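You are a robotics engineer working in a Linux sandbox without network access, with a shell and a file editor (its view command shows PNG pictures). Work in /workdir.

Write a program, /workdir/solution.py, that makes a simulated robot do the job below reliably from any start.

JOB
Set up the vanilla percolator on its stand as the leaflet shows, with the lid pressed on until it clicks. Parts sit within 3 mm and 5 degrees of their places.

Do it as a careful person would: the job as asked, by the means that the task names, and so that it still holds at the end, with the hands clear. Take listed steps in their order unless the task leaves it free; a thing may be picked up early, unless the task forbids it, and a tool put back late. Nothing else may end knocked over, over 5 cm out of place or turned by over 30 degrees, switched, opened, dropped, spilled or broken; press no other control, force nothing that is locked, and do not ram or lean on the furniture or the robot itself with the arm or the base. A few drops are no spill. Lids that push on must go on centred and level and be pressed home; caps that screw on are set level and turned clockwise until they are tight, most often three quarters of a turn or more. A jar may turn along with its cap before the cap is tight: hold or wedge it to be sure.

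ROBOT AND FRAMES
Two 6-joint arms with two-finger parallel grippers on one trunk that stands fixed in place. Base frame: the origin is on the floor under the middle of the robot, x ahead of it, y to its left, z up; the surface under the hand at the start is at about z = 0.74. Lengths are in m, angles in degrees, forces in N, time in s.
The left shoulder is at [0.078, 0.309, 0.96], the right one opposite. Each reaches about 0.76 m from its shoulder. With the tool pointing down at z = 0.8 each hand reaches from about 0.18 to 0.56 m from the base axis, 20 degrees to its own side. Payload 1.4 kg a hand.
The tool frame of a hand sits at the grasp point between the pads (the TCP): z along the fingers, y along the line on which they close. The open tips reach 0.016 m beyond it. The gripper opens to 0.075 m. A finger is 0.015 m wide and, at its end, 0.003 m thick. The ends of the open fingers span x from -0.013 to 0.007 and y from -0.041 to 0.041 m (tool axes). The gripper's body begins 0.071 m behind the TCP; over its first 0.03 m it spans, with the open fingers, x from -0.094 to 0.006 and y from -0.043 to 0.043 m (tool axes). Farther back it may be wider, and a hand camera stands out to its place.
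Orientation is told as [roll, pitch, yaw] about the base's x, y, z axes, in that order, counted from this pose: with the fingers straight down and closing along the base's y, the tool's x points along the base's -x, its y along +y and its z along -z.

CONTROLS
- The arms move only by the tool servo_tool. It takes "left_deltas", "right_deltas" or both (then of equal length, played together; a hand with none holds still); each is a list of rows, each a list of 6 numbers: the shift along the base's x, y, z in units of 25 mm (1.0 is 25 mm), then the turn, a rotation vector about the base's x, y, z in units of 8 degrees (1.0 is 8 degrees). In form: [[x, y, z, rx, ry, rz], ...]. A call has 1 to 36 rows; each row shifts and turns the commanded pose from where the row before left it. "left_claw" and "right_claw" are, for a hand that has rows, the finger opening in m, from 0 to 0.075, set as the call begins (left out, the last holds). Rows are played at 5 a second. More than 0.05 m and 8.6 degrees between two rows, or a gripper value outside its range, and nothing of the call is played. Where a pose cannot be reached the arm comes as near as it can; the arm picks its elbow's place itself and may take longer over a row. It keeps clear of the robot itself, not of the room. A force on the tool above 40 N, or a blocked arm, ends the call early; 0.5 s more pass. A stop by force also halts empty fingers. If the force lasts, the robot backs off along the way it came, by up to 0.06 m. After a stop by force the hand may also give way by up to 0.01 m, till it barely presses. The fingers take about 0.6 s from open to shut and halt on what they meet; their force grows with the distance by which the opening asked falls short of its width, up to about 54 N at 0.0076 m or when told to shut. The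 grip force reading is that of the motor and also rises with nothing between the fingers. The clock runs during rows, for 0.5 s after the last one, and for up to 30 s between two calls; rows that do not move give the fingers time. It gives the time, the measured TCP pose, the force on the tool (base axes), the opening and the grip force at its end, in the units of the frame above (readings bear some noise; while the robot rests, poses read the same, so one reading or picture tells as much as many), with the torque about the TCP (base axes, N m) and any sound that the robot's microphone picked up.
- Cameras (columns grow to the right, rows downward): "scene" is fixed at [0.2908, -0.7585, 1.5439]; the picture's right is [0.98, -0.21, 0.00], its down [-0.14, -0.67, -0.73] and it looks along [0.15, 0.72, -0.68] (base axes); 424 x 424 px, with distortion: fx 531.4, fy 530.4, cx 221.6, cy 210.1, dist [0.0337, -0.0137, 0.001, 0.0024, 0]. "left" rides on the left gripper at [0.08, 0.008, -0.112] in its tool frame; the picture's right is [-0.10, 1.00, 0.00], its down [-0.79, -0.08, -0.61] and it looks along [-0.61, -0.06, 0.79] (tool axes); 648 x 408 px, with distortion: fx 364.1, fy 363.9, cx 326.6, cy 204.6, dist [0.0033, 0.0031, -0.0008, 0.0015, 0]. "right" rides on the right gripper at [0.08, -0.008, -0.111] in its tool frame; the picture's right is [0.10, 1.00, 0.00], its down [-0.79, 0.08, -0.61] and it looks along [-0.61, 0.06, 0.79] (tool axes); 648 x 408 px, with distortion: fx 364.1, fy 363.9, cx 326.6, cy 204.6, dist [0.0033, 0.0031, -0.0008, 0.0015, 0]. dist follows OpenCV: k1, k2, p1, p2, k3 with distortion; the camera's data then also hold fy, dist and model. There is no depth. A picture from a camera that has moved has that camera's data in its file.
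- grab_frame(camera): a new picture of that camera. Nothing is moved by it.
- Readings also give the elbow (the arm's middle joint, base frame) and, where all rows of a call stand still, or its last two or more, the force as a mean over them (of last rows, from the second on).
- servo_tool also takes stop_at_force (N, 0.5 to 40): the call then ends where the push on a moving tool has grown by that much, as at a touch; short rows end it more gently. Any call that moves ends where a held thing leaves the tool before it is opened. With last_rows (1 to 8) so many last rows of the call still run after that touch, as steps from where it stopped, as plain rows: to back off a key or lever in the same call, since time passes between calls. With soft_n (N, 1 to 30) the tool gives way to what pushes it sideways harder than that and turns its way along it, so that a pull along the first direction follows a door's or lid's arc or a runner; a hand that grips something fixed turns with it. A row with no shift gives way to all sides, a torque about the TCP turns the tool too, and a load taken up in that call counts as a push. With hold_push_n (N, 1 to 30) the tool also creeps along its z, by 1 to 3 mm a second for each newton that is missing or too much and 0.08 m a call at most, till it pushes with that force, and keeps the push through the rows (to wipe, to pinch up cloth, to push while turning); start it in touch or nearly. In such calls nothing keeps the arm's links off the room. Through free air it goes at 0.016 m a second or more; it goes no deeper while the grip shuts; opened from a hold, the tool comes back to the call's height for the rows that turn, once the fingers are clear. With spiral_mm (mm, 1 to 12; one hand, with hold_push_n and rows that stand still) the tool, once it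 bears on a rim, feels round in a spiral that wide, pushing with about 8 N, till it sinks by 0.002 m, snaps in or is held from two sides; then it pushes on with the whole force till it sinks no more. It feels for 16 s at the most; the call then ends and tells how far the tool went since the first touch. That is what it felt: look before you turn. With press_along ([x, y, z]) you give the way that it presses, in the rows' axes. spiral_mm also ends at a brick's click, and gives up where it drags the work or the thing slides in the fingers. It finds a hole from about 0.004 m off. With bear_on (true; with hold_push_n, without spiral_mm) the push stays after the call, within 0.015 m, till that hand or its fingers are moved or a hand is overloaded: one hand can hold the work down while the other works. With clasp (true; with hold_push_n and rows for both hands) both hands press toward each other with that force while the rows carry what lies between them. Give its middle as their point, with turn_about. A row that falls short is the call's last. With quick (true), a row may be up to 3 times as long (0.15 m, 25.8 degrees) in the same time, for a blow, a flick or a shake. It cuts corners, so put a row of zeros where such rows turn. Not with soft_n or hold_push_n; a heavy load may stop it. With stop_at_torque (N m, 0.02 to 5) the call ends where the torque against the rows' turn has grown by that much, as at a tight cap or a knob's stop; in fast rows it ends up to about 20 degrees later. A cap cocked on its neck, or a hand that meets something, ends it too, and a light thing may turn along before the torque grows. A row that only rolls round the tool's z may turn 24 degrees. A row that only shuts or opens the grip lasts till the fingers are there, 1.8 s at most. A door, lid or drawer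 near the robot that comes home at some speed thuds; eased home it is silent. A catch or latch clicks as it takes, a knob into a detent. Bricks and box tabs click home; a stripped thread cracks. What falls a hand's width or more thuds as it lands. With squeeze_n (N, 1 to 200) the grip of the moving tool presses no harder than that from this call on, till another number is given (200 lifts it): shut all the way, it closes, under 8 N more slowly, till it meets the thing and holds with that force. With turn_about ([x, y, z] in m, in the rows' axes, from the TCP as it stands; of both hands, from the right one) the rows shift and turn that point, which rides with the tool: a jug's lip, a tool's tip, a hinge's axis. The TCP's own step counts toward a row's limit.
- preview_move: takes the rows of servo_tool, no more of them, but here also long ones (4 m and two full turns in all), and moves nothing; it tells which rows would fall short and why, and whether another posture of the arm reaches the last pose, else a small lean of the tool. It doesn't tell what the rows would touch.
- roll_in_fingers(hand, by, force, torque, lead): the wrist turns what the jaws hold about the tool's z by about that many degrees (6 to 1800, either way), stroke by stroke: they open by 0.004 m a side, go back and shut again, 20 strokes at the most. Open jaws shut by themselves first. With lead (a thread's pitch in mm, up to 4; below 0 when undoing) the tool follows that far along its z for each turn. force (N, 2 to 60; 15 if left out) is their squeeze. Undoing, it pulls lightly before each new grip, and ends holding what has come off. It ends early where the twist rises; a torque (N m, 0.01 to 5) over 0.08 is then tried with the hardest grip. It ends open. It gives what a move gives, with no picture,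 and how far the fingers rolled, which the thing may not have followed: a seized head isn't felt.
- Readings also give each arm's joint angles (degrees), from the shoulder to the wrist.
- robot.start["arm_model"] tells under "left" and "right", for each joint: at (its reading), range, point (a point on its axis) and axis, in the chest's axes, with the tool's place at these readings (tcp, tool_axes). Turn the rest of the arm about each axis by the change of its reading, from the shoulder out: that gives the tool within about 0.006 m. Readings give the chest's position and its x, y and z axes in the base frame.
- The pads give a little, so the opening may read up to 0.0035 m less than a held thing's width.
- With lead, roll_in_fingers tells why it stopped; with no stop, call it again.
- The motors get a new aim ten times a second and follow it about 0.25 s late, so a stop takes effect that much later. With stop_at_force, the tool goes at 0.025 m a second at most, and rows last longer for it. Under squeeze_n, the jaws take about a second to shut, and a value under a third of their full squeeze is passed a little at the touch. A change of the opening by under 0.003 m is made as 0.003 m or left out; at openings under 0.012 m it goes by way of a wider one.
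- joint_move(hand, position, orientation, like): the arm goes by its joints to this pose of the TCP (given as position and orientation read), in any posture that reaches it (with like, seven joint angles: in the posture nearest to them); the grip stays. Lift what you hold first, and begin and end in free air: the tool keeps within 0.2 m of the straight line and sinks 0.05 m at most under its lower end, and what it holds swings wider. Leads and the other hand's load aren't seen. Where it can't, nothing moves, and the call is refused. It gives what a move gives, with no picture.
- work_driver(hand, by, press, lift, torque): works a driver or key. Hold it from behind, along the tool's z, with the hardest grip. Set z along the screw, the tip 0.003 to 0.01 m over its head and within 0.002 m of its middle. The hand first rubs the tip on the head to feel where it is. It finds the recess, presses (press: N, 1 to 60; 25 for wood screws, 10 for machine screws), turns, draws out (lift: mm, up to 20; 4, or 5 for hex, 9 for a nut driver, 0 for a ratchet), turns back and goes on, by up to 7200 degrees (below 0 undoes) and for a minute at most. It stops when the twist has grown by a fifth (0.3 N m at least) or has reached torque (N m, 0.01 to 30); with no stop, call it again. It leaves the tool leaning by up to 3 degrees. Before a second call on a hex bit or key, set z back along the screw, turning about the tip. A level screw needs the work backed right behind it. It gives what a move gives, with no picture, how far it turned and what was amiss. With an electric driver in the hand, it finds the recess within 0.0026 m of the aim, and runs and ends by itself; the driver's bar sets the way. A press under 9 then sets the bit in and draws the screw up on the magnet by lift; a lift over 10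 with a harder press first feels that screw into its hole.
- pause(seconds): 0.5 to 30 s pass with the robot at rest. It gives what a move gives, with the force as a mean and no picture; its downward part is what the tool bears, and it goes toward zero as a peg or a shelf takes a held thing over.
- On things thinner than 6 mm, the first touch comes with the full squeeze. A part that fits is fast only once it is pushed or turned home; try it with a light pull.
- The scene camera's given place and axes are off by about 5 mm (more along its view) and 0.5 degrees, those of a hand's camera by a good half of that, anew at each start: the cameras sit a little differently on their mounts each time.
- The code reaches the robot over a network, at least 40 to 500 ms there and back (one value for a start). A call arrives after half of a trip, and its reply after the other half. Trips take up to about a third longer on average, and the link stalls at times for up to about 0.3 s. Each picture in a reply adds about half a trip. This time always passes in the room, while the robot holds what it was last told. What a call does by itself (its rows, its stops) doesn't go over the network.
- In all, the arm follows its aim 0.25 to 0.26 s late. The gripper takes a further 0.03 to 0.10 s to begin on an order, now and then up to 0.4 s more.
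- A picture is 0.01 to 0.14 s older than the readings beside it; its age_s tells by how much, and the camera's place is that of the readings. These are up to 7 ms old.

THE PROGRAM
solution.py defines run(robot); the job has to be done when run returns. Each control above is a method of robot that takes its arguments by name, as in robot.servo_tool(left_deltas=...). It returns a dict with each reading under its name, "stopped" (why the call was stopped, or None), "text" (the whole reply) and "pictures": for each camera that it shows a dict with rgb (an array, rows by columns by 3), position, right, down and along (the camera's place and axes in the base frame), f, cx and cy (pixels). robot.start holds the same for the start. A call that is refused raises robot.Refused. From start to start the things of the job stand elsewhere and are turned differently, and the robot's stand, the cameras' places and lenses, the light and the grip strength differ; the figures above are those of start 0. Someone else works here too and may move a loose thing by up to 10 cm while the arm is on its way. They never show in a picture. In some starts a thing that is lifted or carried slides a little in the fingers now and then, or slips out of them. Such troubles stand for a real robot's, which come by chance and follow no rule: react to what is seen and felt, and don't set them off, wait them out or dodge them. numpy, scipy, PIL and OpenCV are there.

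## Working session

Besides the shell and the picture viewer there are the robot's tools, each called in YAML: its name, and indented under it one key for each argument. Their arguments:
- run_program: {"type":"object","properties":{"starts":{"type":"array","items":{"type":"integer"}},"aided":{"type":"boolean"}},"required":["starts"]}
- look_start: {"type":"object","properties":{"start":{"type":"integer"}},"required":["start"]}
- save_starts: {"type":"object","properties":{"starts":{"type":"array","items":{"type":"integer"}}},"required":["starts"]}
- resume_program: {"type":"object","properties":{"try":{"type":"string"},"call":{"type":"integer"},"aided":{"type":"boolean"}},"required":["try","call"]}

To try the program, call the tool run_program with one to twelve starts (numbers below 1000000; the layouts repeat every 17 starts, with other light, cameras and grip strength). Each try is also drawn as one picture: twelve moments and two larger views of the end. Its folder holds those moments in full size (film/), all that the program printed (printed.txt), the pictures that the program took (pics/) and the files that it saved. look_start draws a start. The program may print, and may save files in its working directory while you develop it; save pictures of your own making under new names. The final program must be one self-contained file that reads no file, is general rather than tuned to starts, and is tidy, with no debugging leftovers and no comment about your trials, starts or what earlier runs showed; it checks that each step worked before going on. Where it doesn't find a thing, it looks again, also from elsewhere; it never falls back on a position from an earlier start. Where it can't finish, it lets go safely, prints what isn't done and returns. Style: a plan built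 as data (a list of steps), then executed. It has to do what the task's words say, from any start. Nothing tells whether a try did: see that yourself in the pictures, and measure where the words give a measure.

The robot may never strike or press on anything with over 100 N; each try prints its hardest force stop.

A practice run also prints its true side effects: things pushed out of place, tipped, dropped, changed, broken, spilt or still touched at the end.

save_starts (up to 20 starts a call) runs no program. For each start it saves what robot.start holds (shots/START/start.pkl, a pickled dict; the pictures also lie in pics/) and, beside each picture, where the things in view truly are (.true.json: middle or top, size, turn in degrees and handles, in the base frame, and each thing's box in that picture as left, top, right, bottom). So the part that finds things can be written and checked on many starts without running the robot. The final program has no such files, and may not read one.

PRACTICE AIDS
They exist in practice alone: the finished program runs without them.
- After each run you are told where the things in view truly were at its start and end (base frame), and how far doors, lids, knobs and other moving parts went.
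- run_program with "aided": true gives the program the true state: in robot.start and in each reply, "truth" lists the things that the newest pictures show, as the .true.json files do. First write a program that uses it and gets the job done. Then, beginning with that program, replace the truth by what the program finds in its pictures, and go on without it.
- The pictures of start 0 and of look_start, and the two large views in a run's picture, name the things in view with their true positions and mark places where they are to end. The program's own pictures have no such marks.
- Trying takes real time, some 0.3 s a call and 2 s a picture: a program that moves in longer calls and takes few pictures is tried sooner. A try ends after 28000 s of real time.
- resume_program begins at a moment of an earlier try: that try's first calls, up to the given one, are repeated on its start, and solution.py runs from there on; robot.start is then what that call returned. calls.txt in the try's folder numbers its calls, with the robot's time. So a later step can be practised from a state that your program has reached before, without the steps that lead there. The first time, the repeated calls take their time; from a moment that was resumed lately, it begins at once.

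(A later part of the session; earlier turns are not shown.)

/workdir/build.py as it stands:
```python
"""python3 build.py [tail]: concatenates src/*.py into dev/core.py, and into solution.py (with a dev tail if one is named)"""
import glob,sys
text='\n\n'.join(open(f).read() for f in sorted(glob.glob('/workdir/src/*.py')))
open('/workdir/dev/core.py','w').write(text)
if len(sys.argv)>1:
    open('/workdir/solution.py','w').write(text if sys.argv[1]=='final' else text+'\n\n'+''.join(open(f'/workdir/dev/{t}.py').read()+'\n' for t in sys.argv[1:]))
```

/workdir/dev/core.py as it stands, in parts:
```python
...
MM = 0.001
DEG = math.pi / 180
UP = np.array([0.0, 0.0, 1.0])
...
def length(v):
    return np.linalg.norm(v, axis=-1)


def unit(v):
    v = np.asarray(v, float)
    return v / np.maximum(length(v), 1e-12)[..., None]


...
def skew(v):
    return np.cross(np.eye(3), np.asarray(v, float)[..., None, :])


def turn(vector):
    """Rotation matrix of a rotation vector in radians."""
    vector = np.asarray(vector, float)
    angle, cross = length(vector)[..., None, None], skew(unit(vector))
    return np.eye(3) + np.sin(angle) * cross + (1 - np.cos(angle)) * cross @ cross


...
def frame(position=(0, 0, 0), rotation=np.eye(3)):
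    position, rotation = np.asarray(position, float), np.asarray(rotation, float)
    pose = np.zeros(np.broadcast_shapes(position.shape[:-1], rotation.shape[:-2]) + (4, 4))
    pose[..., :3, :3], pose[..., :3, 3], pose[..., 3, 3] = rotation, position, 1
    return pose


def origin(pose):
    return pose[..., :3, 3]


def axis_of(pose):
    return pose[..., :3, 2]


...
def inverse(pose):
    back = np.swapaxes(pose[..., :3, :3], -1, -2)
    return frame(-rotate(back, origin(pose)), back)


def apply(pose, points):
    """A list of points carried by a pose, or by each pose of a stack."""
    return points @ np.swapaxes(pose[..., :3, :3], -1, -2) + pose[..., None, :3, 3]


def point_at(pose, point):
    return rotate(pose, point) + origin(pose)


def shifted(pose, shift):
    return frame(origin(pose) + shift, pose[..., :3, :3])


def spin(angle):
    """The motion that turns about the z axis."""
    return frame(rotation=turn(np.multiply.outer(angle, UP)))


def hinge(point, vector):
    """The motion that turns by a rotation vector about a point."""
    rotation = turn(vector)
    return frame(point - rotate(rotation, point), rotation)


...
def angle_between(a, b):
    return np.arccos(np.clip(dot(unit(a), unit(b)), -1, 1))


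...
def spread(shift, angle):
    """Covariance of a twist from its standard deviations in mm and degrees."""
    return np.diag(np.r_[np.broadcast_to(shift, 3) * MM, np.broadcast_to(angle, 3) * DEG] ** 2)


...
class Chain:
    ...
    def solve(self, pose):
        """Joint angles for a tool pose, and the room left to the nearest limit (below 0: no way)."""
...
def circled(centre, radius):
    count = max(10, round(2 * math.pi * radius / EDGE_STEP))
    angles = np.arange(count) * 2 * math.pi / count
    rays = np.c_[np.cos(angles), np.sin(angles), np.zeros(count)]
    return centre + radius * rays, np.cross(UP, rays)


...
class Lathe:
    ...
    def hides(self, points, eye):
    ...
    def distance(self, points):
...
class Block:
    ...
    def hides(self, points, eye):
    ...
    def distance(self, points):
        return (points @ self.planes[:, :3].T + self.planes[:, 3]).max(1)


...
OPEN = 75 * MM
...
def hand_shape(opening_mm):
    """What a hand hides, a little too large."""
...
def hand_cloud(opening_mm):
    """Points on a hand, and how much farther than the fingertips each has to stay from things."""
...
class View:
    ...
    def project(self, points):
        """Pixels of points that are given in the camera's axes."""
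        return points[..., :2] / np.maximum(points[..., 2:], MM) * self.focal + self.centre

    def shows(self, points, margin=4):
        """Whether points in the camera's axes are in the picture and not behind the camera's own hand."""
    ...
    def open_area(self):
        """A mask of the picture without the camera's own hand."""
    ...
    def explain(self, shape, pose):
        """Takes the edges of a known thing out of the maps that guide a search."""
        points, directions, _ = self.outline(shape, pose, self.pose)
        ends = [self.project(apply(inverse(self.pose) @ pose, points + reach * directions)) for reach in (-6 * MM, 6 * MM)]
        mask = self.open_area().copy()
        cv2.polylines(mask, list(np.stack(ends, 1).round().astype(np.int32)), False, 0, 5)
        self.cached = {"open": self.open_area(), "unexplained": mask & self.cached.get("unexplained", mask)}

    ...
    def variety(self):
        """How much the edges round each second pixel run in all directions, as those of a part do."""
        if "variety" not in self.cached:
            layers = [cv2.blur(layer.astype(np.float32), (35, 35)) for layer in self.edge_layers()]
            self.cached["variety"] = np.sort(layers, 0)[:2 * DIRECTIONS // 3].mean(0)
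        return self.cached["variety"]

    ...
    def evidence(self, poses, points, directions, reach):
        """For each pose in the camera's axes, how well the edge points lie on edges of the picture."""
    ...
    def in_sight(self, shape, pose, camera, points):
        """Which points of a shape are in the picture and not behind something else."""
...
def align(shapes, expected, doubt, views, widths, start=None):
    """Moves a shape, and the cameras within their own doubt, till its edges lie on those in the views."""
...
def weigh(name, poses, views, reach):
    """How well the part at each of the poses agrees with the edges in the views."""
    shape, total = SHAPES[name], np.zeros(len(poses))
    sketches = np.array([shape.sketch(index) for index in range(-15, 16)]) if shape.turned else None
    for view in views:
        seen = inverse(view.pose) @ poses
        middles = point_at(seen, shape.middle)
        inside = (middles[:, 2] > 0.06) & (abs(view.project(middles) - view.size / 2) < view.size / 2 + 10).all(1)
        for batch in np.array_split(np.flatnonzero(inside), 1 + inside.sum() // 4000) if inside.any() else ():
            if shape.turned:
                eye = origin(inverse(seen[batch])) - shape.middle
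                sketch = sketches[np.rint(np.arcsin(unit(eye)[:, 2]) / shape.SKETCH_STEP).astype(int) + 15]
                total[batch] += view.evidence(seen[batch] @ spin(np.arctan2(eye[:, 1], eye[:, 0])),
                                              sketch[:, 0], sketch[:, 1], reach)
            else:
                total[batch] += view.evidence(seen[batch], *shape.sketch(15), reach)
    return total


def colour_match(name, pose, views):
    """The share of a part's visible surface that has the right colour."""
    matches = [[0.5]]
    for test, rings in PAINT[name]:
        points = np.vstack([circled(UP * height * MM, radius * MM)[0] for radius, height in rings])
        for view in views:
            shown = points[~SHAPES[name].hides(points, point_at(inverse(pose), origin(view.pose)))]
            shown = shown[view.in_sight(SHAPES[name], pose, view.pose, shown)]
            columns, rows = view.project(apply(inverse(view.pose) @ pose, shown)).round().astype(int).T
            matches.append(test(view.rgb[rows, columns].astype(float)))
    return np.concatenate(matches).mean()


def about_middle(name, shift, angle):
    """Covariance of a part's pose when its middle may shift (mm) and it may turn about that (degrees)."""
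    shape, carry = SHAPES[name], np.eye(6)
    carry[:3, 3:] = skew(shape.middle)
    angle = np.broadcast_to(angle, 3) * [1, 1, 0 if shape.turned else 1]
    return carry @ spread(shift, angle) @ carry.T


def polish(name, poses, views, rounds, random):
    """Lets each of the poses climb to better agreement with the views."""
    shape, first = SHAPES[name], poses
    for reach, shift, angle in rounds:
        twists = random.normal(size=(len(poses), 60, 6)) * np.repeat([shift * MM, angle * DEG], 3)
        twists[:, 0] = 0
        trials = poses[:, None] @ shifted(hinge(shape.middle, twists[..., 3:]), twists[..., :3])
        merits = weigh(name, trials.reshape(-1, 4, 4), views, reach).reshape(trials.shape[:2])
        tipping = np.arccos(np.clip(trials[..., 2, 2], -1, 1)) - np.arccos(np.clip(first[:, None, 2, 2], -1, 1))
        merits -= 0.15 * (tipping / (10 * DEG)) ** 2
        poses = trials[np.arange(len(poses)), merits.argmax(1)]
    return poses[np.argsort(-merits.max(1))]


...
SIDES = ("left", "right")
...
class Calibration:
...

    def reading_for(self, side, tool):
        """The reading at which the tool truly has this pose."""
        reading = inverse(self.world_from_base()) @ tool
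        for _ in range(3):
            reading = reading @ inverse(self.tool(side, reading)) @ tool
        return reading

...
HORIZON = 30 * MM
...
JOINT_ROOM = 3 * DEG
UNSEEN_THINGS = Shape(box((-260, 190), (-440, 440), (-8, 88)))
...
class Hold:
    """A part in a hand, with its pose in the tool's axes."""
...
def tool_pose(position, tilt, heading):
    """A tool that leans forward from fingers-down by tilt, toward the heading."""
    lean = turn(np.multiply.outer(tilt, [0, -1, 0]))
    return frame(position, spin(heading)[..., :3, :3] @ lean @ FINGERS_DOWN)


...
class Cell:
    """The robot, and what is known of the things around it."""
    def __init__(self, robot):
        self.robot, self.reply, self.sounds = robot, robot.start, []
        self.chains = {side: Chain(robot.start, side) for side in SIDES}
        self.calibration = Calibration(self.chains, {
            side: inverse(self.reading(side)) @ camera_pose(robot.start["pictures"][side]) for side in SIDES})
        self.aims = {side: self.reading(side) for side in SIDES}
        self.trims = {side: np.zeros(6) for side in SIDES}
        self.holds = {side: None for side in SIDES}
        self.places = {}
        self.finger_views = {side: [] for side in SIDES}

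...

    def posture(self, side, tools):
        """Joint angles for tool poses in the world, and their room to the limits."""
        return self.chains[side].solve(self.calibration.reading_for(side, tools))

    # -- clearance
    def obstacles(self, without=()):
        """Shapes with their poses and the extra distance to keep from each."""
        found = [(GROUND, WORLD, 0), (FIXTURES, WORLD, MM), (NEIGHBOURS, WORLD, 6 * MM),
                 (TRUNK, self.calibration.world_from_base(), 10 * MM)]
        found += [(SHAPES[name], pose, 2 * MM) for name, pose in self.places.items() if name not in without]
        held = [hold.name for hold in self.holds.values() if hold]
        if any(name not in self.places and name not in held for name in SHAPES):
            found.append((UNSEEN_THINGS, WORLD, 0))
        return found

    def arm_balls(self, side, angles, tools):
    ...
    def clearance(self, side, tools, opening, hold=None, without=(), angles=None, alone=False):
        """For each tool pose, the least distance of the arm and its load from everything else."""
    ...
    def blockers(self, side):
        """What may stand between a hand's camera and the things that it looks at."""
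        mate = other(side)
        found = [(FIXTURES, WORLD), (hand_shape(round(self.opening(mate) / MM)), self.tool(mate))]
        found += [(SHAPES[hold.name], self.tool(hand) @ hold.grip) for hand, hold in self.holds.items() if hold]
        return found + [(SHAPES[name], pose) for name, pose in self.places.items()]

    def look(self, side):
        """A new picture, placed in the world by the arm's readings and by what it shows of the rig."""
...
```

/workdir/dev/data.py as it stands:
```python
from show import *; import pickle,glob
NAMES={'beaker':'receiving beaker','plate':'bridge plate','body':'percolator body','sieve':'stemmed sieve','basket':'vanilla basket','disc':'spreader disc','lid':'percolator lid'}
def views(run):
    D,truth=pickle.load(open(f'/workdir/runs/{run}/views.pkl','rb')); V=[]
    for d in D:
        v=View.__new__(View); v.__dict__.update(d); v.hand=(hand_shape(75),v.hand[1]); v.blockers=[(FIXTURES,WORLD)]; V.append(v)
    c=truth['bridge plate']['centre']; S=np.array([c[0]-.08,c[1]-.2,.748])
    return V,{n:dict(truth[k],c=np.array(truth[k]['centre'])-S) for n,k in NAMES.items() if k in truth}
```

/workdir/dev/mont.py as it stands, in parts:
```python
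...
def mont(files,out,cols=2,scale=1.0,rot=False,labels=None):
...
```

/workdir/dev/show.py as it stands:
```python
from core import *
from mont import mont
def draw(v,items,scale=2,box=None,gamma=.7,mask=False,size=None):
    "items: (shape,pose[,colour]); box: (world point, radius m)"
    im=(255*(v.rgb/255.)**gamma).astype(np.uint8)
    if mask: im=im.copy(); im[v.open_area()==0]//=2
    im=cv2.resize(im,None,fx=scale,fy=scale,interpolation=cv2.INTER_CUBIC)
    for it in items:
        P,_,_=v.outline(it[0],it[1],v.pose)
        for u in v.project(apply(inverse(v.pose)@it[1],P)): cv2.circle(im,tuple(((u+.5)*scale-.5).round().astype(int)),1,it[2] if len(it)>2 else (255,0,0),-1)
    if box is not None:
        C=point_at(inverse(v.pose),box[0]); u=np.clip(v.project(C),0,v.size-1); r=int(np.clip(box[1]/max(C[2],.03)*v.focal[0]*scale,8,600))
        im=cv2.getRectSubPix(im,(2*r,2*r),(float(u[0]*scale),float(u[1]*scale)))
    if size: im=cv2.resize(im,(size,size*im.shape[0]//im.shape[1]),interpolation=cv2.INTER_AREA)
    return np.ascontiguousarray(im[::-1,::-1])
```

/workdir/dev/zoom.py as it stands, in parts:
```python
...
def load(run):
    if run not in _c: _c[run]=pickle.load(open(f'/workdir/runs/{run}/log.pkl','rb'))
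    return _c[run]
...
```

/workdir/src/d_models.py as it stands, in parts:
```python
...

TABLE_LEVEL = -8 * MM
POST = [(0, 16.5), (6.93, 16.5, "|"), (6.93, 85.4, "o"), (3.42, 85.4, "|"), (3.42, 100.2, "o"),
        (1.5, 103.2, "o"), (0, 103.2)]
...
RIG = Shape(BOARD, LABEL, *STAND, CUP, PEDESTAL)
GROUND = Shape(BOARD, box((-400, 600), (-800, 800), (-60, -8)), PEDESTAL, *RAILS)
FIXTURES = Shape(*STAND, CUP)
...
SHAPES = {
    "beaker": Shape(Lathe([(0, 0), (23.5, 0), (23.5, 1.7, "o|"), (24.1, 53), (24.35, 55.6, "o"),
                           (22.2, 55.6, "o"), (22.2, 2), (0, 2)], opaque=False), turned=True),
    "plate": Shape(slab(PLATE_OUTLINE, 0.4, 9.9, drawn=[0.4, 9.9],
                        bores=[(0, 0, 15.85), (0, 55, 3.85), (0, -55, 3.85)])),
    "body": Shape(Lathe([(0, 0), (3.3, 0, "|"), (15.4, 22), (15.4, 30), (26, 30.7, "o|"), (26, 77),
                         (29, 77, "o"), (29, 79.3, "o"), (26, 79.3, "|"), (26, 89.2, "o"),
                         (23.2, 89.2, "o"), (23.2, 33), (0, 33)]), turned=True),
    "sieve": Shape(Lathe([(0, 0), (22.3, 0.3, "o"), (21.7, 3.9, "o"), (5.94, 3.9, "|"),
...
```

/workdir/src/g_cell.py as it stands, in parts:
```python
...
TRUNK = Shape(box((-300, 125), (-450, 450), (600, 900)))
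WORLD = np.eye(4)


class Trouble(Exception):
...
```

View /workdir/pics/m.png

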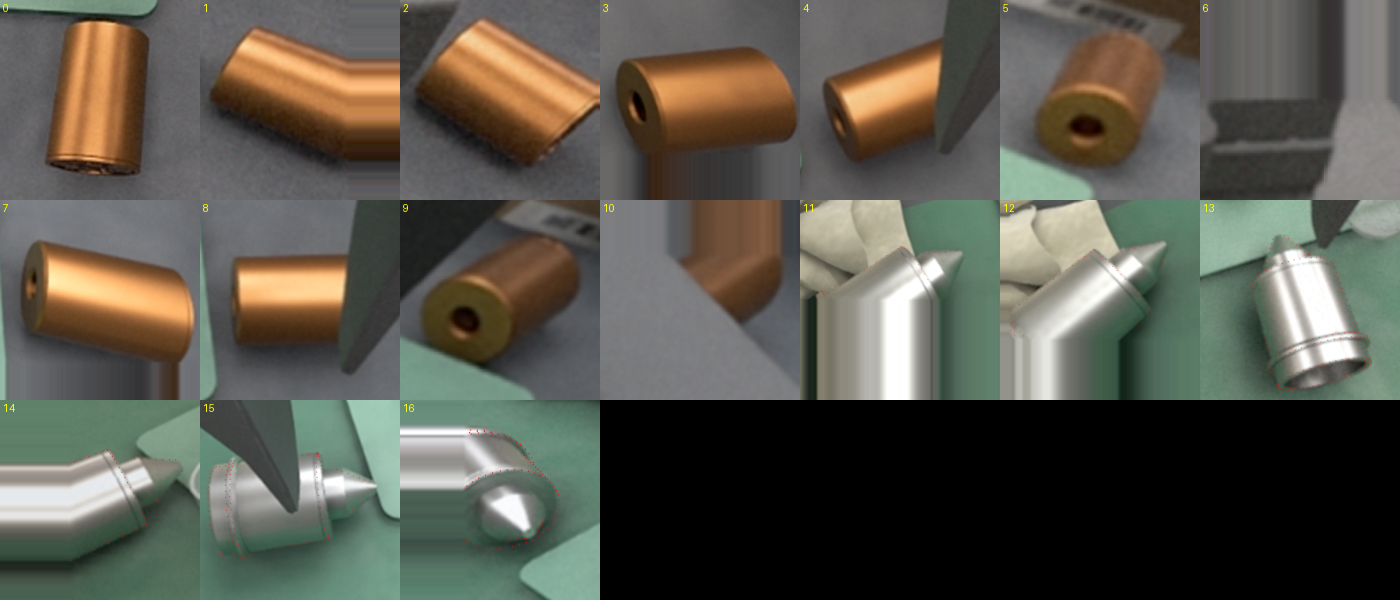

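```bash
cd /workdir && cat > src/f2_find.py <<'E'
# ---------------------------------------------------------------- finding the parts

# The ways in which a part can rest: the tilt of its axis, and how readily that is believed.
RESTING_TILTS = {"beaker": {0: 1, 18: 1, 90: 0.9, 180: 0.8}, "plate": {0: 1}, "body": {0: 1, 86: 1, 180: 0.8},
                 "sieve": {0: 1, 18: 1, 102: 0.9}, "basket": {0: 1, 15: 1, 90: 1, 180: 1},
                 "disc": {0: 1, 18: 1, 138: 0.7, 180: 0.8}, "lid": {0: 1, 14: 1, 90: 0.8, 180: 0.8}}
WORK_AREA = np.array([(-290, -450), (178, 470)]) * MM
GRID = 8 * MM


def warmth(rgb):
    red, green, blue = np.moveaxis(rgb, -1, 0)
    return np.clip(((green - blue) / (green + blue + 10) - 0.09) / 0.09, 0, 1) * (red > 0.95 * green)


def coolness(rgb):
    return 1 - warmth(rgb)


def darkness(rgb):
    return np.clip((125 - rgb.max(-1)) / 30, 0, 1)


def whiteness(rgb):
    return np.clip((rgb.min(-1) - 120) / 40, 0, 1)


def steeliness(rgb):
    return coolness(rgb) * np.clip((rgb.max(-1) - 40) / 30, 0, 1)


# The colours of rings (radius, height) that lie just under the parts' surfaces.
PAINT = {"basket": [(warmth, [(21.8, 18), (21.8, 44), (11, 0.25), (14, 0.25), (17, 0.25)]),
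                    (coolness, [(11, 63.4), (14, 63.5), (16, 63.55)])],
         "disc": [(warmth, [(17, 3), (11.8, 7), (9.5, 11.9), (15, 0.2)])],
         "lid": [(darkness, [(29.2, 12), (29.2, 32), (20, 43.2), (5, 57.1), (14, 40.2)])],
         "plate": [(whiteness, [(21, 9.8)])],
         "body": [(steeliness, [(25.8, 45), (25.8, 65), (25.8, 85), (23.4, 80), (12, 32.8)])],
         "sieve": [(steeliness, [(15, 3.7), (15, 0.4)])],
         "beaker": [(steeliness, [(24.3, 50), (12, 2)])]}


def middle_of(name, pose):
    return point_at(pose, SHAPES[name].middle)


def tilt_of(pose):
    return angle_between(axis_of(pose), UP)


def ground_level(places):
    """The height of the table, the board or the stand's foot under places (x, y)."""
    outside = (abs(places[..., :2] - [20 * MM, 0]) - [140 * MM, 320 * MM]).max(-1)
    on_stand = (abs(places[..., :2]) < [50 * MM, 75 * MM]).all(-1)
    return TABLE_LEVEL * np.clip(0.5 + outside / (30 * MM), 0, 1) + 16 * MM * on_stand


def resting_poses(name, tilt, places, headings):
    """Per heading, the poses of a part that rests at this tilt with its middle over the places."""
    shape, poses = SHAPES[name], []
    for heading in headings:
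        rotation = turn(UP * heading) @ turn([0, tilt * DEG, 0])
        height = -((shape.cloud - shape.middle) @ rotation.T)[:, 2].min()
        poses.append(frame(np.c_[places, ground_level(places) + height] - rotation @ shape.middle, rotation))
    return np.array(poses)


def weigh(name, poses, views, reach):
    """How well the part at each of the poses agrees with the edges in the views."""
    shape, total = SHAPES[name], np.zeros(len(poses))
    sketches = np.array([shape.sketch(index) for index in range(-15, 16)]) if shape.turned else None
    for view in views:
        seen = inverse(view.pose) @ poses
        middles = point_at(seen, shape.middle)
        inside = (middles[:, 2] > 0.06) & (abs(view.project(middles) - view.size / 2) < view.size / 2 + 10).all(1)
        for batch in np.array_split(np.flatnonzero(inside), 1 + inside.sum() // 4000) if inside.any() else ():
            if shape.turned:
                eye = origin(inverse(seen[batch])) - shape.middle
                sketch = sketches[np.rint(np.arcsin(unit(eye)[:, 2]) / shape.SKETCH_STEP).astype(int) + 15]
                total[batch] += view.evidence(seen[batch] @ spin(np.arctan2(eye[:, 1], eye[:, 0])),
                                              sketch[:, 0], sketch[:, 1], reach)
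            else:
                total[batch] += view.evidence(seen[batch], *shape.sketch(15), reach)
    return total


def colour_match(name, pose, views):
    """The share of a part's visible surface that has the right colour."""
    matches = [[0.6]]
    for test, rings in PAINT[name]:
        points = np.vstack([circled(UP * height * MM, radius * MM)[0] for radius, height in rings])
        for view in views:
            shown = points[~SHAPES[name].hides(points, point_at(inverse(pose), origin(view.pose)))]
            shown = shown[view.in_sight(SHAPES[name], pose, view.pose, shown)]
            columns, rows = view.project(apply(inverse(view.pose) @ pose, shown)).round().astype(int).T
            matches.append(test(view.rgb[rows, columns].astype(float)))
    return np.concatenate(matches).mean()


def end_over_end(name, pose):
    return pose @ hinge(SHAPES[name].middle, [math.pi, 0, 0])


def about_middle(name, shift, angle):
    """Covariance of a part's pose when its middle may shift (mm) and it may turn about that (degrees)."""
    shape, carry = SHAPES[name], np.eye(6)
    carry[:3, 3:] = skew(shape.middle)
    angle = np.broadcast_to(angle, 3) * [1, 1, 0 if shape.turned else 1]
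    return carry @ spread(shift, angle) @ carry.T


def polish(name, poses, views, rounds, random):
    """Lets each of the poses climb to better agreement with the views."""
    shape, first = SHAPES[name], poses
    for reach, shift, angle in rounds:
        twists = random.normal(size=(len(poses), 60, 6)) * np.repeat([shift * MM, angle * DEG], 3)
        twists[:, 0] = 0
        trials = poses[:, None] @ shifted(hinge(shape.middle, twists[..., 3:]), twists[..., :3])
        merits = weigh(name, trials.reshape(-1, 4, 4), views, reach).reshape(trials.shape[:2])
        merits -= 0.15 * ((tilt_of(trials) - tilt_of(first)[:, None]) / (7 * DEG)) ** 2
        merits -= 0.15 * ((middle_of(name, trials) - middle_of(name, first)[:, None])[..., 2] / (7 * MM)) ** 2
        poses = trials[np.arange(len(poses)), merits.argmax(1)]
    return poses[np.argsort(-merits.max(1))]


def distinct(name, poses, count):
    chosen, middles = [], middle_of(name, poses)
    for index in range(len(poses)):
        alike = (length(middles[chosen] - middles[index]) < 14 * MM) \
            & (angle_between(axis_of(poses[chosen]), axis_of(poses[index])) < 25 * DEG)
        if not alike.any():
            chosen.append(index)
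            if len(chosen) == count:
                break
    return poses[chosen]


def busy_places(name, views, taken):
    """Places where the views show edges that may belong to the part."""
    places = np.mgrid[slice(*WORK_AREA[:, 0], GRID), slice(*WORK_AREA[:, 1], GRID)].reshape(2, -1).T
    points = np.c_[places, np.full(len(places), 22 * MM if SHAPES[name].radius > 30 * MM else 5 * MM)]
    busy, seen = np.zeros(len(places)), np.zeros(len(places))
    for view in views:
        local = apply(inverse(view.pose), points)
        pixels = view.project(local)
        inside = np.flatnonzero((local[:, 2] > 0.06) & ((pixels > 0) & (pixels < view.size - 1)).all(1))
        columns, rows = pixels[inside].astype(int).T
        free = view.open_area()[rows, columns] > 0
        colour = cv2.blur(PAINT[name][0][0](view.rgb[::2, ::2].astype(np.float32)), (9, 9))
        busy[inside] += free * (view.variety() * colour)[rows // 2, columns // 2]
        seen[inside] += free
    merit = busy / (seen + 0.3)
    for shape, pose in taken:
        merit[shape.distance(apply(inverse(pose), points), 10 * MM) < 6 * MM] = 0
    order = np.argsort(-merit)[:1400]
    return places[order[merit[order] > 0.1 * merit.max()]]


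def facing(name, pose, views):
    """The views that show a part at this pose, best first."""
    shape, ranks = SHAPES[name], []
    for index, view in enumerate(views):
        middle = point_at(inverse(view.pose), middle_of(name, pose))
        if middle[2] > 0.05 and (abs(view.project(middle) - view.size / 2) < view.size / 2 + 25).all():
            share = view.shows(apply(inverse(view.pose) @ pose, shape.cloud[::5])).mean()
            ranks += [(length(middle) / share, index)] if share > 0.2 else []
    return [views[index] for _, index in sorted(ranks)]


def rests(name, pose, taken):
    """Whether a part at this pose touches what is around it, and reaches into nothing."""
    cloud = apply(pose, SHAPES[name].cloud)
    gap = min(shape.distance(apply(inverse(place), cloud), 10 * MM).min() for shape, place in [(GROUND, WORLD), *taken])
    return -5 * MM < gap < 6 * MM and middle_of(name, pose)[0] < WORK_AREA[1, 0]


def spot(name, views, taken):
    """The best fit of a part that rests anywhere in the views, or None."""
    places = busy_places(name, views, taken)
    shape, random, best = SHAPES[name], np.random.default_rng(0), (0, None)
    for tilt, belief in RESTING_TILTS[name].items() if len(places) else ():
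        count = 12 if not shape.turned else 1 if tilt in (0, 180) else 6 if tilt < 30 else 10 if tilt > 120 else 20
        headings = np.arange(count) * (2 if shape.turned else 1) * math.pi / count
        poses = resting_poses(name, tilt, places, headings).reshape(-1, 4, 4)
        poses = distinct(name, poses[np.argsort(-weigh(name, poses, views, 9))[:2000]], 24 if count > 10 else 12)
        poses = distinct(name, polish(name, poses, views, [(9, 3, 6), (6, 2, 4)], random), 8)
        poses = distinct(name, polish(name, poses, views, [(6, 1.5, 3), (3, 1, 2), (3, 0.7, 1.5)], random), 3)
        if name == "basket":
            poses = [max(pose, end_over_end(name, pose), key=lambda way: colour_match(name, way, views)) for pose in poses]
        for pose in poses:
            near = facing(name, pose, views)[:4]
            if near and colour_match(name, pose, near) > 0.5:
                fit = align(shape, pose, about_middle(name, 3, 6), near, [2.5, 2.5, 1.5, 1, 1])
                merit = belief * (fit.quality - 0.3) * fit.matched.sum() ** 0.5
                if merit > best[0] and rests(name, fit.pose, taken):
                    best = merit, fit
    return best[1]
E
python3 - <<'E'
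p='/workdir/src/g_cell.py'; s=open(p).read(); s=s.replace("WORLD = np.eye(4)\n",""); open(p,'w').write(s)
p='/workdir/src/d_models.py'; s=open(p).read(); s=s.replace("TABLE_LEVEL = -8 * MM\n","WORLD = np.eye(4)\nTABLE_LEVEL = -8 * MM\n"); open(p,'w').write(s)
E
python3 build.py && cd dev && cat > t7.py <<'E'
from data import *; import sys,time,os
runs=[os.path.basename(p) for a in sys.argv[1:] for p in glob.glob(f'/workdir/runs/01[01]_start{a}')]
for run in runs:
    V,T=views(run); [v.explain(RIG,WORLD) for v in V]; taken=[(FIXTURES,WORLD)]; out={}; o=[]; t=time.time()
    for n in ('plate','basket','disc','lid','sieve','body','beaker'):
        f=spot(n,V,taken)
        if f is None: o.append(n[:3]+' NONE'); continue
        e=length(middle_of(n,f.pose)-T[n]['c'])*1e3; dt=tilt_of(f.pose)/DEG-T[n]['tilt']
        o.append('%s %.2f'%(n[:3],f.quality)+('' if e<3 and abs(dt)<4 else ' !%.0fmm t%.0f m%.0f'%(e,tilt_of(f.pose)/DEG,f.matched.sum())))
        out[n]=f.pose
        if f.quality>.55:
            taken.append((SHAPES[n],f.pose))
            for v in V: v.explain(SHAPES[n],f.pose); v.blockers=v.blockers+[(SHAPES[n],f.pose)]
    print(run[-2:],' '.join(o),'%.0fs'%(time.time()-t))
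    pickle.dump(out,open(f'/workdir/runs/{run}/found.pkl','wb'))
E
export OMP_NUM_THREADS=1 OPENBLAS_NUM_THREADS=1; (python3 t7.py 34 35 36 37 38 39 40 41 > /tmp/a.txt & python3 t7.py 42 43 44 45 46 47 49 50 > /tmp/b.txt; wait); cat /tmp/a.txt /tmp/b.txt
```

```text
34 pla NONE bas 0.88 dis 0.85 lid 0.83 sie 0.68 bod 0.68 bea 0.70 13s
35 pla NONE bas 0.90 dis 0.88 lid 0.79 sie 0.83 bod 0.35 !207mm t175 m170 bea 0.75 13s
36 pla NONE bas 0.73 dis 0.88 lid 0.81 sie 0.81 bod 0.72 bea 0.77 14s
37 pla NONE bas 0.81 dis 0.75 lid 0.81 sie 0.79 bod 0.61 bea 0.77 14s
38 pla NONE bas 0.78 dis 0.85 lid 0.81 sie 0.80 bod 0.35 !277mm t87 m167 bea 0.75 13s
39 pla NONE bas 0.88 dis 0.76 lid 0.82 sie 0.79 bod 0.70 bea 0.73 13s
40 pla NONE bas 0.89 dis 0.83 lid 0.83 sie 0.84 bod 0.72 bea 0.81 14s
41 pla NONE bas 0.92 dis 0.87 lid 0.84 sie 0.81 bod 0.71 bea 0.78 14s
42 pla NONE bas 0.88 dis 0.81 lid 0.82 sie 0.75 bod 0.70 bea 0.65 14s
43 pla NONE bas 0.89 dis 0.87 lid 0.84 sie 0.75 bod 0.70 bea 0.75 14s
44 pla 0.42 !271mm t19 m280 bas 0.88 dis 0.82 lid 0.85 sie 0.86 bod 0.38 !225mm t176 m233 bea 0.75 13s
45 pla 0.60 !16mm t6 m431 bas 0.90 dis 0.87 lid 0.85 sie 0.74 bod 0.69 bea 0.72 15s
46 pla NONE bas 0.90 dis 0.83 lid 0.88 sie 0.82 bod 0.74 bea 0.80 14s
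47 pla NONE bas 0.72 dis 0.83 lid 0.83 sie 0.80 bod 0.71 !79mm t0 m465 bea 0.74 13s
49 pla NONE bas 0.86 dis 0.86 lid 0.83 sie 0.84 bod 0.76 bea 0.78 14s
50 pla NONE bas 0.91 dis 0.88 lid 0.86 sie 0.88 bod 0.72 bea 0.78 14s
```

```bash
cd /workdir && python3 - <<'E'
p='/workdir/src/f2_find.py'; s=open(p).read()
s=s.replace('''    """The height of the table, the board or the stand's foot under places (x, y)."""''','''    """The height of the table, the board, the stand's foot or the rails under places (x, y)."""''')
s=s.replace('''    return TABLE_LEVEL * np.clip(0.5 + outside / (30 * MM), 0, 1) + 16 * MM * on_stand''','''    on_rails = (abs(places[..., :2] - [80 * MM, 200 * MM]) < 25 * MM).all(-1)
    return TABLE_LEVEL * np.clip(0.5 + outside / (30 * MM), 0, 1) + 16 * MM * on_stand + 7 * MM * on_rails''')
open(p,'w').write(s)
E
python3 build.py; cd dev; cat > t8.py <<'E'
from data import *; import sys,time
np.set_printoptions(precision=2,suppress=True,linewidth=200)
tiles=[]
for run,n in(('010_start38','body'),('010_start35','body'),('011_start44','body'),('010_start38','plate')):
    V,T=views(run); [v.explain(RIG,WORLD) for v in V]; c=T[n]['c']
    pl=busy_places(n,V,[(FIXTURES,WORLD)]); print(run,n,len(pl),length(pl-c[:2]).min()*1e3,c*1e3)
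    t=86 if n=='body' else 0
    P=resting_poses(n,t,c[None,:2],np.arange(72)*5*DEG)[:,0]; w=weigh(n,P,V,9); p=P[w.argmax()]
    A=resting_poses(n,t,pl,np.arange(20)*18*DEG).reshape(-1,4,4); W=weigh(n,A,V,9)
    print(w.max(),np.sort(W)[::-1][[0,10,100,1000]],middle_of(n,p)*1e3, weigh(n,p[None],V,3))
    f=align(SHAPES[n],p,about_middle(n,3,6),facing(n,p,V)[:4],[4,2.5,2.5,1.5,1,1]); print(f.quality,f.matched,f.shown,rests(n,f.pose,[]),colour_match(n,f.pose,f.views))
    if n=='body':
        for v in f.views[:2]: tiles.append(draw(v,[(SHAPES[n],f.pose)],4,(middle_of(n,f.pose),.06),.8,size=400))
mont(tiles,'../pics/m.png',3)
E
export OMP_NUM_THREADS=1 OPENBLAS_NUM_THREADS=1; python3 t8.py
```

```text
010_start38 body 1400 3.162277660168312 [-161.  251.   19.]
0.42765624999999996 [0.87 0.72 0.42 0.22] [-161.    251.     18.91] [0.47]
0.6564907607785142 [135.47  40.1   29.26] [211  53  38] True 0.936111111111111
010_start35 body 1400 2.236067977499742 [-96. 365.  19.]
0.42515625 [0.72 0.56 0.4  0.24] [-96.   365.    18.91] [0.5]
0.6193889434123542 [74.88 66.96] [132  87] True 0.9909722222222221
011_start44 body 1400 2.0000000000000573 [-84. 398.  19.]
0.48359375 [1.   0.84 0.57 0.3 ] [-84.   398.    18.91] [0.61]
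0.6192755960676909 [85.83 77.66] [150 104] True 0.9942857142857142
010_start38 plate 518 8.485281374238618 [ 80. 200.  12.]
2.54171875 [1.85 1.3  0.81 0.44] [ 80.   200.    11.75] [2.78]
0.932685982097041 [162.72 157.57 111.55 173.47] [172 167 116 184] False 0.9960526315789473
```

View /workdir/pics/m.png

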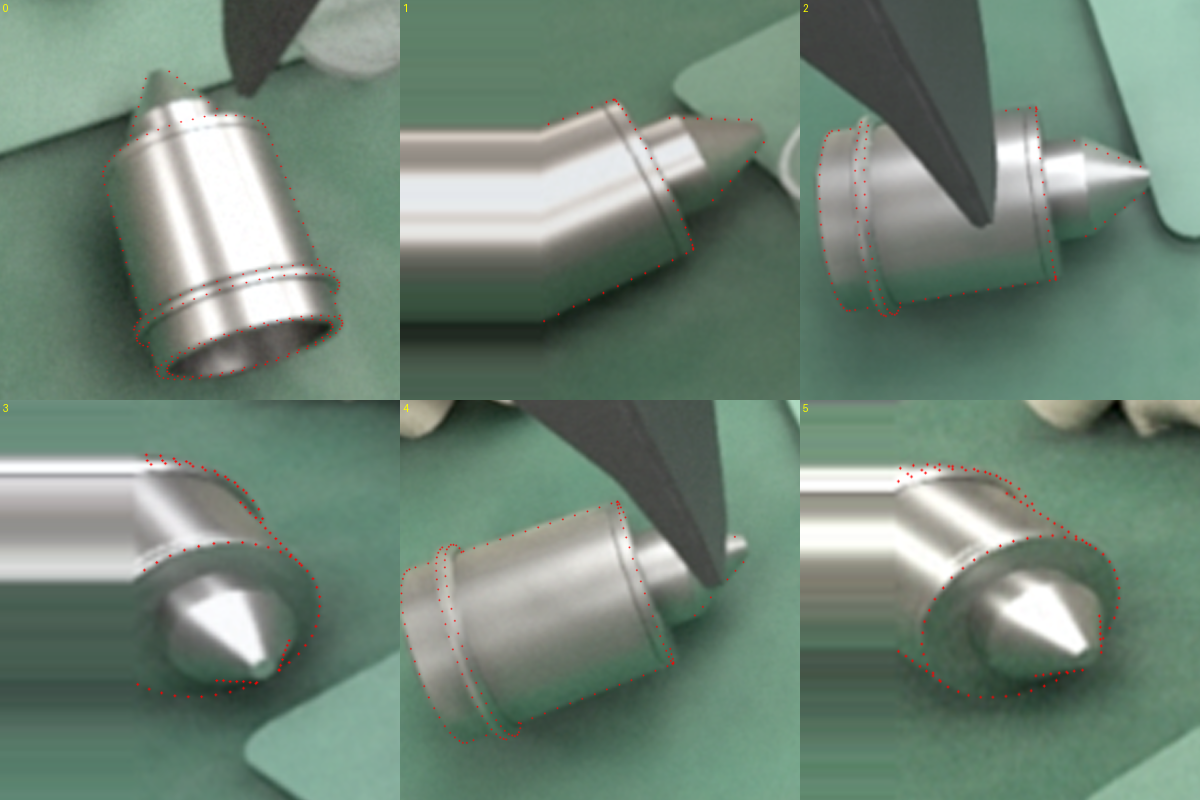

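```bash
cd /workdir && python3 - <<'E'
p='/workdir/src/f2_find.py'; s=open(p).read()
s=s.replace('''    shape, total = SHAPES[name], np.zeros(len(poses))
''','''    shape, total, count = SHAPES[name], np.zeros(len(poses)), np.full(len(poses), 0.7)
''')
s=s.replace('''.all(1)
        for batch in''','''.all(1)
        count += inside
        for batch in''')
s=s.replace('''*shape.sketch(15), reach)
    return total
''','''*shape.sketch(15), reach)
    return 3 * total / count ** 0.8
''')
s=s.replace("astype(np.float32)), (9, 9))","astype(np.float32)), (15, 15))")
s=s.replace("-5 * MM < gap < 6 * MM and","-5 * MM < gap < (6 if SHAPES[name].turned else 11) * MM and")
open(p,'w').write(s)
p='/workdir/src/d_models.py'; s=open(p).read()
s=s.replace('''(15.4, 22), (15.4, 30), (26, 30.7, "o|"), (26, 77),
                         (29, 77, "o")''','''(15.4, 20, "o|"), (15.4, 30), (26, 30.4, "o"),
                         (26, 33, "o|"), (26, 77), (29, 77, "o")''')
s=s.replace('''(29, 77, "o"), (29, 79.3, "o"), (26, 79.3, "|"), (26, 89.2, "o"),
                         (23.2, 89.2, "o"), (23.2, 33), (0, 33)]), turned=True),''','''(29, 77, "o"), (29, 79.3, "o"), (26, 79.3, "|"),
                         (26, 89.2, "o"), (23.2, 89.2, "o"), (23.2, 33), (0, 33)]), turned=True),''')
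open(p,'w').write(s)
E
python3 build.py; cd dev; export OMP_NUM_THREADS=1 OPENBLAS_NUM_THREADS=1; (python3 t7.py 34 35 36 37 38 39 40 41 > /tmp/a.txt & python3 t7.py 42 43 44 45 46 47 49 50 > /tmp/b.txt; wait); cat /tmp/a.txt /tmp/b.txt
```

```text
34 pla 0.92 bas 0.88 dis 0.85 lid 0.83 sie 0.68 bod 0.68 bea 0.70 14s
35 pla 0.93 bas 0.90 dis 0.88 lid 0.80 sie 0.84 bod 0.63 bea 0.75 13s
36 pla 0.95 bas 0.74 dis 0.89 lid 0.82 sie 0.81 bod 0.71 bea 0.77 14s
37 pla 0.90 bas 0.83 dis 0.75 lid 0.81 sie 0.79 bod 0.60 bea 0.77 14s
38 pla 0.93 bas 0.70 dis 0.86 lid 0.81 sie 0.80 bod 0.63 bea 0.75 14s
39 pla 0.92 bas 0.88 dis 0.77 lid 0.82 sie 0.79 bod 0.67 bea 0.73 15s
40 pla 0.96 bas 0.89 dis 0.83 lid 0.83 sie 0.83 bod 0.70 bea 0.81 15s
41 pla 0.95 bas 0.92 dis 0.87 lid 0.84 sie 0.81 bod 0.69 bea 0.77 14s
42 pla 0.91 bas 0.88 dis 0.81 lid 0.82 sie 0.76 bod 0.67 bea 0.65 15s
43 pla 0.95 bas 0.89 dis 0.87 lid 0.84 sie 0.75 bod 0.68 bea 0.75 14s
44 pla 0.90 bas 0.88 dis 0.82 lid 0.85 sie 0.86 bod 0.61 bea 0.75 13s
45 pla 0.93 bas 0.90 dis 0.87 lid 0.85 sie 0.74 bod 0.68 bea 0.73 14s
46 pla 0.96 bas 0.90 dis 0.83 lid 0.87 sie 0.82 bod 0.72 bea 0.80 14s
47 pla 0.93 bas 0.73 dis 0.83 lid 0.83 sie 0.80 bod 0.68 !79mm t0 m496 bea 0.74 14s
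49 pla 0.95 bas 0.86 dis 0.86 lid 0.83 sie 0.84 bod 0.75 bea 0.78 14s
50 pla 0.91 bas 0.91 dis 0.88 lid 0.86 sie 0.88 bod 0.72 bea 0.78 15s
```

```bash
cd /workdir
python3 - <<'E'
p='/workdir/src/f_calib.py'; s=open(p).read()
s=s.replace('''    def reading_for(self, side, tool):''','''    def reading_for(self, side, tool, rounds=3):''').replace('''        for _ in range(3):
            reading = reading @''','''        for _ in range(rounds):
            reading = reading @''')
open(p,'w').write(s)
p='/workdir/src/g_cell.py'; s=open(p).read()
s=s.replace('''    def posture(self, side, tools):
        """Joint angles for tool poses in the world, and their room to the limits."""
        return self.chains[side].solve(self.calibration.reading_for(side, tools))
''','''    def posture(self, side, tools, rounds=3):
        """Joint angles for tool poses in the world, and their room to the limits."""
        return self.chains[side].solve(self.calibration.reading_for(side, tools, rounds))

    def missing(self):
        held = [hold.name for hold in self.holds.values() if hold]
        return [name for name in SHAPES if name not in self.places and name not in held]

    def things(self):
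        """The shapes that stand on the bench, with their poses."""
        return [(FIXTURES, WORLD)] + [(SHAPES[name], pose) for name, pose in self.places.items()]
''')
s=s.replace('''        held = [hold.name for hold in self.holds.values() if hold]
        if any(name not in self.places and name not in held for name in SHAPES):
            found.append((UNSEEN_THINGS, WORLD, 0))
        return found
''','''        return found + [(UNSEEN_THINGS, WORLD, 0)] * bool(self.wary or self.missing())
''')
s=s.replace('''        self.places = {}
''','''        self.places, self.seated, self.wary = {}, [], False
''')
s=s.replace('''        found = [(FIXTURES, WORLD), (hand_shape(round(self.opening(mate) / MM)), self.tool(mate))]
        found += [(SHAPES[hold.name], self.tool(hand) @ hold.grip) for hand, hold in self.holds.items() if hold]
        return found + [(SHAPES[name], pose) for name, pose in self.places.items()]
''','''        held = [(SHAPES[hold.name], self.tool(hand) @ hold.grip) for hand, hold in self.holds.items() if hold]
        return [(hand_shape(round(self.opening(mate) / MM)), self.tool(mate))] + held + self.things()
''')
open(p,'w').write(s)
E
cat > src/i_plan.py <<'E'
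# ---------------------------------------------------------------- planning grips

# Where the parts may be gripped: the wall's radius, the height of the fingers' lowest corner,
# the point of the tool's z axis that lies on the part's axis (all in mm), and a cost.
GRIPS = {"beaker": [(24.2, 34, 7, 0), (24.2, 42, 8, 0.4), (24, 22, 7, 0.4)],
         "plate": [(27.9, -2.5, 9, 0)],
         "body": [(26, 80.8, 10, 0), (26, 50, 8, 0.5), (26, 36, 7, 0.5)],
         "sieve": [(5.9, 63, 9, 0), (5.9, 68, 10, 0.5), (5.9, 40, 10, 1)],
         "basket": [(22, 50, 9, 0), (22, 53, 9, 0.6), (22, 24, 7, 1)],
         "disc": [(12, 4.7, 10, 0)],
         "lid": [(29.4, 22, 7, 0), (29.4, 30, 8, 0.4), (29.4, 10, 7, 0.4)]}
PLATE_HEADINGS = np.array([-107, -90, -73, 73, 90, 107]) * DEG
SPINS = spin(np.arange(36) * 10 * DEG)
APPROACH = 45 * MM
LIFT = 30 * MM
WIDE, LOOSE = 24 * MM, 9 * MM


@dataclass
class Move:
    """A way for one hand to take a part up and to set it down."""
    side: str
    hold: Hold
    goal: np.ndarray
    cost: float


@cache
def grasps(name):
    """Tool poses in the part's axes, with the width between the pads and a cost."""
    shape, found = SHAPES[name], []
    for radius, low, reach, cost in GRIPS[name]:
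        for lean in np.arange(-165, 181, 7.5) * DEG:
            height = low + (16 - reach) * math.cos(lean) + 5 * abs(math.sin(lean))
            for heading in [0] if shape.turned else PLATE_HEADINGS:
                tool = tool_pose(UP * height * MM, lean, heading) @ frame(-UP * reach * MM)
                points, margins = hand_cloud(round(2 * radius + 1))
                if (shape.distance(apply(tool, points), HORIZON) - margins * (margins > 4 * MM)).min() > -0.2 * MM:
                    found.append((tool, 2 * radius * MM, cost + min(((lean - 38 * DEG) / (35 * DEG)) ** 2, 1.5)))
    return [np.array(column) for column in zip(*found)]


def spins_of(name):
    return SPINS if SHAPES[name].turned else SPINS[::18]


def backed(tools, distance):
    return shifted(tools, -distance * axis_of(tools))


def reach_cost(cell, side, tools, rise):
    """How awkward it is to have the tool at these poses, to lift it from there and to back it away."""
    costs = np.full(tools.shape[:-2], np.inf)
    camera = point_at(tools, [84 * MM, 0, -117 * MM])
    likely = (axis_of(tools)[..., 2] < 0.15) & (camera[..., 2] > 10 * MM)
    likely[likely] = cell.posture(side, tools[likely], 0)[1] > -8 * DEG
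    if likely.any():
        tools = tools[likely]
        angles, room = cell.posture(side, np.array([tools, shifted(tools, UP * rise), backed(tools, APPROACH)]), 1)
        room = room.min(0)
        costs[likely] = np.where(room > JOINT_ROOM, (np.maximum(0, 14 * DEG - room) / (7 * DEG)) ** 2
                                 + ((angles[0, :, 4] - 90 * DEG) / (60 * DEG)) ** 2
                                 + (angles[0, :, 5] / (150 * DEG)) ** 2, np.inf)
    return costs


def best_stance(cell, side, name, tools, costs, opening):
    """Of some tool poses round a part, the index and the cost of the best one that is free."""
    best, order = (np.inf, None), np.argsort(costs)[:np.isfinite(costs).sum()]
    for batch in np.array_split(order, 1 + len(order) // 5):
        if len(batch) == 0 or costs[batch[0]] > best[0]:
            break
        way = np.concatenate([backed(tools[batch], share * APPROACH) for share in (0, 0.4, 1)])
        gaps = cell.clearance(side, way, opening, without=[name], angles=cell.posture(side, way, 1)[0], alone=True)
        gaps = gaps.reshape(3, -1) - np.array([[0], [2 * MM], [4 * MM]])
        totals = costs[batch] + np.where(gaps.min(0) > 0.3 * MM, 0, np.inf) \
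            + ((np.maximum(0, 9 * MM - gaps) / (6 * MM)) ** 2).sum(0)
        best = min(best, (totals.min(), batch[totals.argmin()]), key=lambda found: found[0])
    return best


class Stances:
    """The ways in which the hands can stand round a part at a pose, worked out as they are asked for."""

    def __init__(self, cell, name, pose, rise, slack):
        self.cell, self.name, self.slack, self.known = cell, name, slack, {}
        self.poses = pose @ spins_of(name)
        self.tools = self.poses @ grasps(name)[0][:, None]
        self.costs = {side: reach_cost(cell, side, self.tools, rise) for side in SIDES}

    def bound(self, side):
        """Per grasp, a cost that its best stance does not fall below."""
        return self.costs[side].min(1)

    def best(self, side, grasp):
        if (side, grasp) not in self.known:
            opening = min(OPEN, grasps(self.name)[1][grasp] + self.slack)
            self.known[side, grasp] = best_stance(self.cell, side, self.name, self.tools[grasp],
                                                  self.costs[side][grasp], opening)
        return self.known[side, grasp]


def best_move(start, end, limit=np.inf):
    """The best move between two sets of stances, or None."""
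    _, widths, costs = grasps(start.name)
    bounds = sorted((bound, side, grasp) for side in SIDES
                    for grasp, bound in enumerate(costs + start.bound(side) + end.bound(side)))
    best = None
    for bound, side, grasp in bounds:
        if bound >= limit:
            break
        second, last = end.best(side, grasp)
        first, taken = start.best(side, grasp) if np.isfinite(second) else (np.inf, None)
        if costs[grasp] + first + second < limit:
            limit = costs[grasp] + first + second
            grip = inverse(start.tools[grasp, taken]) @ start.poses[0]
            best = Move(side, Hold(start.name, grip, widths[grasp]), end.tools[grasp, last] @ grip, limit)
    return best
E
cat > dev/replay.py <<'E'
import pickle
class Replay:
    def __init__(s,run):
        s.f=open(f'/workdir/runs/{run}/rec.pkl','rb'); s.start=pickle.load(s.f)[2]; s.n=0
    class Refused(Exception): pass
    def __getattr__(s,name):
        def call(**k):
            n,k0,r=pickle.load(s.f); s.n+=1
            assert n==name,(s.n,n,name); return r
        return call
def records(run):
    f=open(f'/workdir/runs/{run}/rec.pkl','rb')
    while True:
        try: yield pickle.load(f)
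        except EOFError: return
E
cat > dev/mkcells.py <<'E'
from core import *; from replay import *; import glob,os,sys
class Fake:
    def grab_frame(s,camera): return s.r
for p in sorted(glob.glob('/workdir/runs/01[01]*')):
    run=os.path.basename(p); R=records(run); f=Fake(); f.start=next(R)[2]; c=Cell(f)
    for n,k,r in R:
        if n=='grab_frame': f.r=r; c.look(k['camera'])
        else: c.reply=r
    c.places=pickle.load(open(p+'/found.pkl','rb')); c.robot=None; c.finger_views=None; c.reply={k:v for k,v in c.reply.items() if k!='pictures'}
    pickle.dump(c,open(p+'/cell.pkl','wb'))
E
cat > dev/t10.py <<'E'
from core import *; import pickle,glob,sys,time
SEAT=dict(beaker=(16.5,20.8),plate=(85,103),body=(65,95),sieve=(98,155),basket=(108,180),disc=(166,180),lid=(145,180))
for a in sys.argv[1:]:
    c=pickle.load(open(glob.glob(f'/workdir/runs/01[01]_start{a}')[0]+'/cell.pkl','rb')); o=[]; t=time.time()
    for n,(z,e) in SEAT.items():
        seat=frame([0,0,z*MM]); m=best_move(Stances(c,n,c.places[n],LIFT,WIDE),Stances(c,n,seat,(e-z+14)*MM,LOOSE))
        if m:
            T=inverse(m.hold.grip); G=m.goal@T; al=angle_between(axis_of(T),-UP)/DEG*np.sign(-T[2,0])
            o.append('%s %s a%.0f h%.0f y%.0f c%.1f'%(n[:3],m.side[0],al,origin(T)[2]*1e3,np.arctan2(G[1,2],G[0,2])/DEG,m.cost))
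        else: o.append(n[:3]+' ------ t%.0f'%(tilt_of(c.places[n])/DEG))
        c.places[n]=frame([0,0,(102 if n=='basket' else z)*MM])
    print(int(a)%17,' | '.join(o),'%.0fs'%(time.time()-t))
E
python3 build.py; cd dev; export OMP_NUM_THREADS=1 OPENBLAS_NUM_THREADS=1; python3 mkcells.py; (python3 t10.py 34 35 36 37 38 39 40 41 > /tmp/a.txt & python3 t10.py 42 43 44 45 46 47 49 50 > /tmp/b.txt; wait); cat /tmp/a.txt /tmp/b.txt
```

```text
Traceback (most recent call last):
  File "/workdir/dev/t10.py", line 6, in <module>
    seat=frame([0,0,z*MM]); m=best_move(Stances(c,n,c.places[n],LIFT,WIDE),Stances(c,n,seat,(e-z+14)*MM,LOOSE))
                                        ~~~~~~~^^^^^^^^^^^^^^^^^^^^^^^^^^^
  File "/workdir/dev/core.py", line 1459, in __init__
    self.tools = self.poses @ grasps(name)[0][:, None]
                              ~~~~~~~~~~~~^^^
IndexError: list index out of range
Traceback (most recent call last):
  File "/workdir/dev/t10.py", line 6, in <module>
    seat=frame([0,0,z*MM]); m=best_move(Stances(c,n,c.places[n],LIFT,WIDE),Stances(c,n,seat,(e-z+14)*MM,LOOSE))
                                        ~~~~~~~^^^^^^^^^^^^^^^^^^^^^^^^^^^
  File "/workdir/dev/core.py", line 1459, in __init__
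    self.tools = self.poses @ grasps(name)[0][:, None]
                              ~~~~~~~~~~~~^^^
IndexError: list index out of range
```

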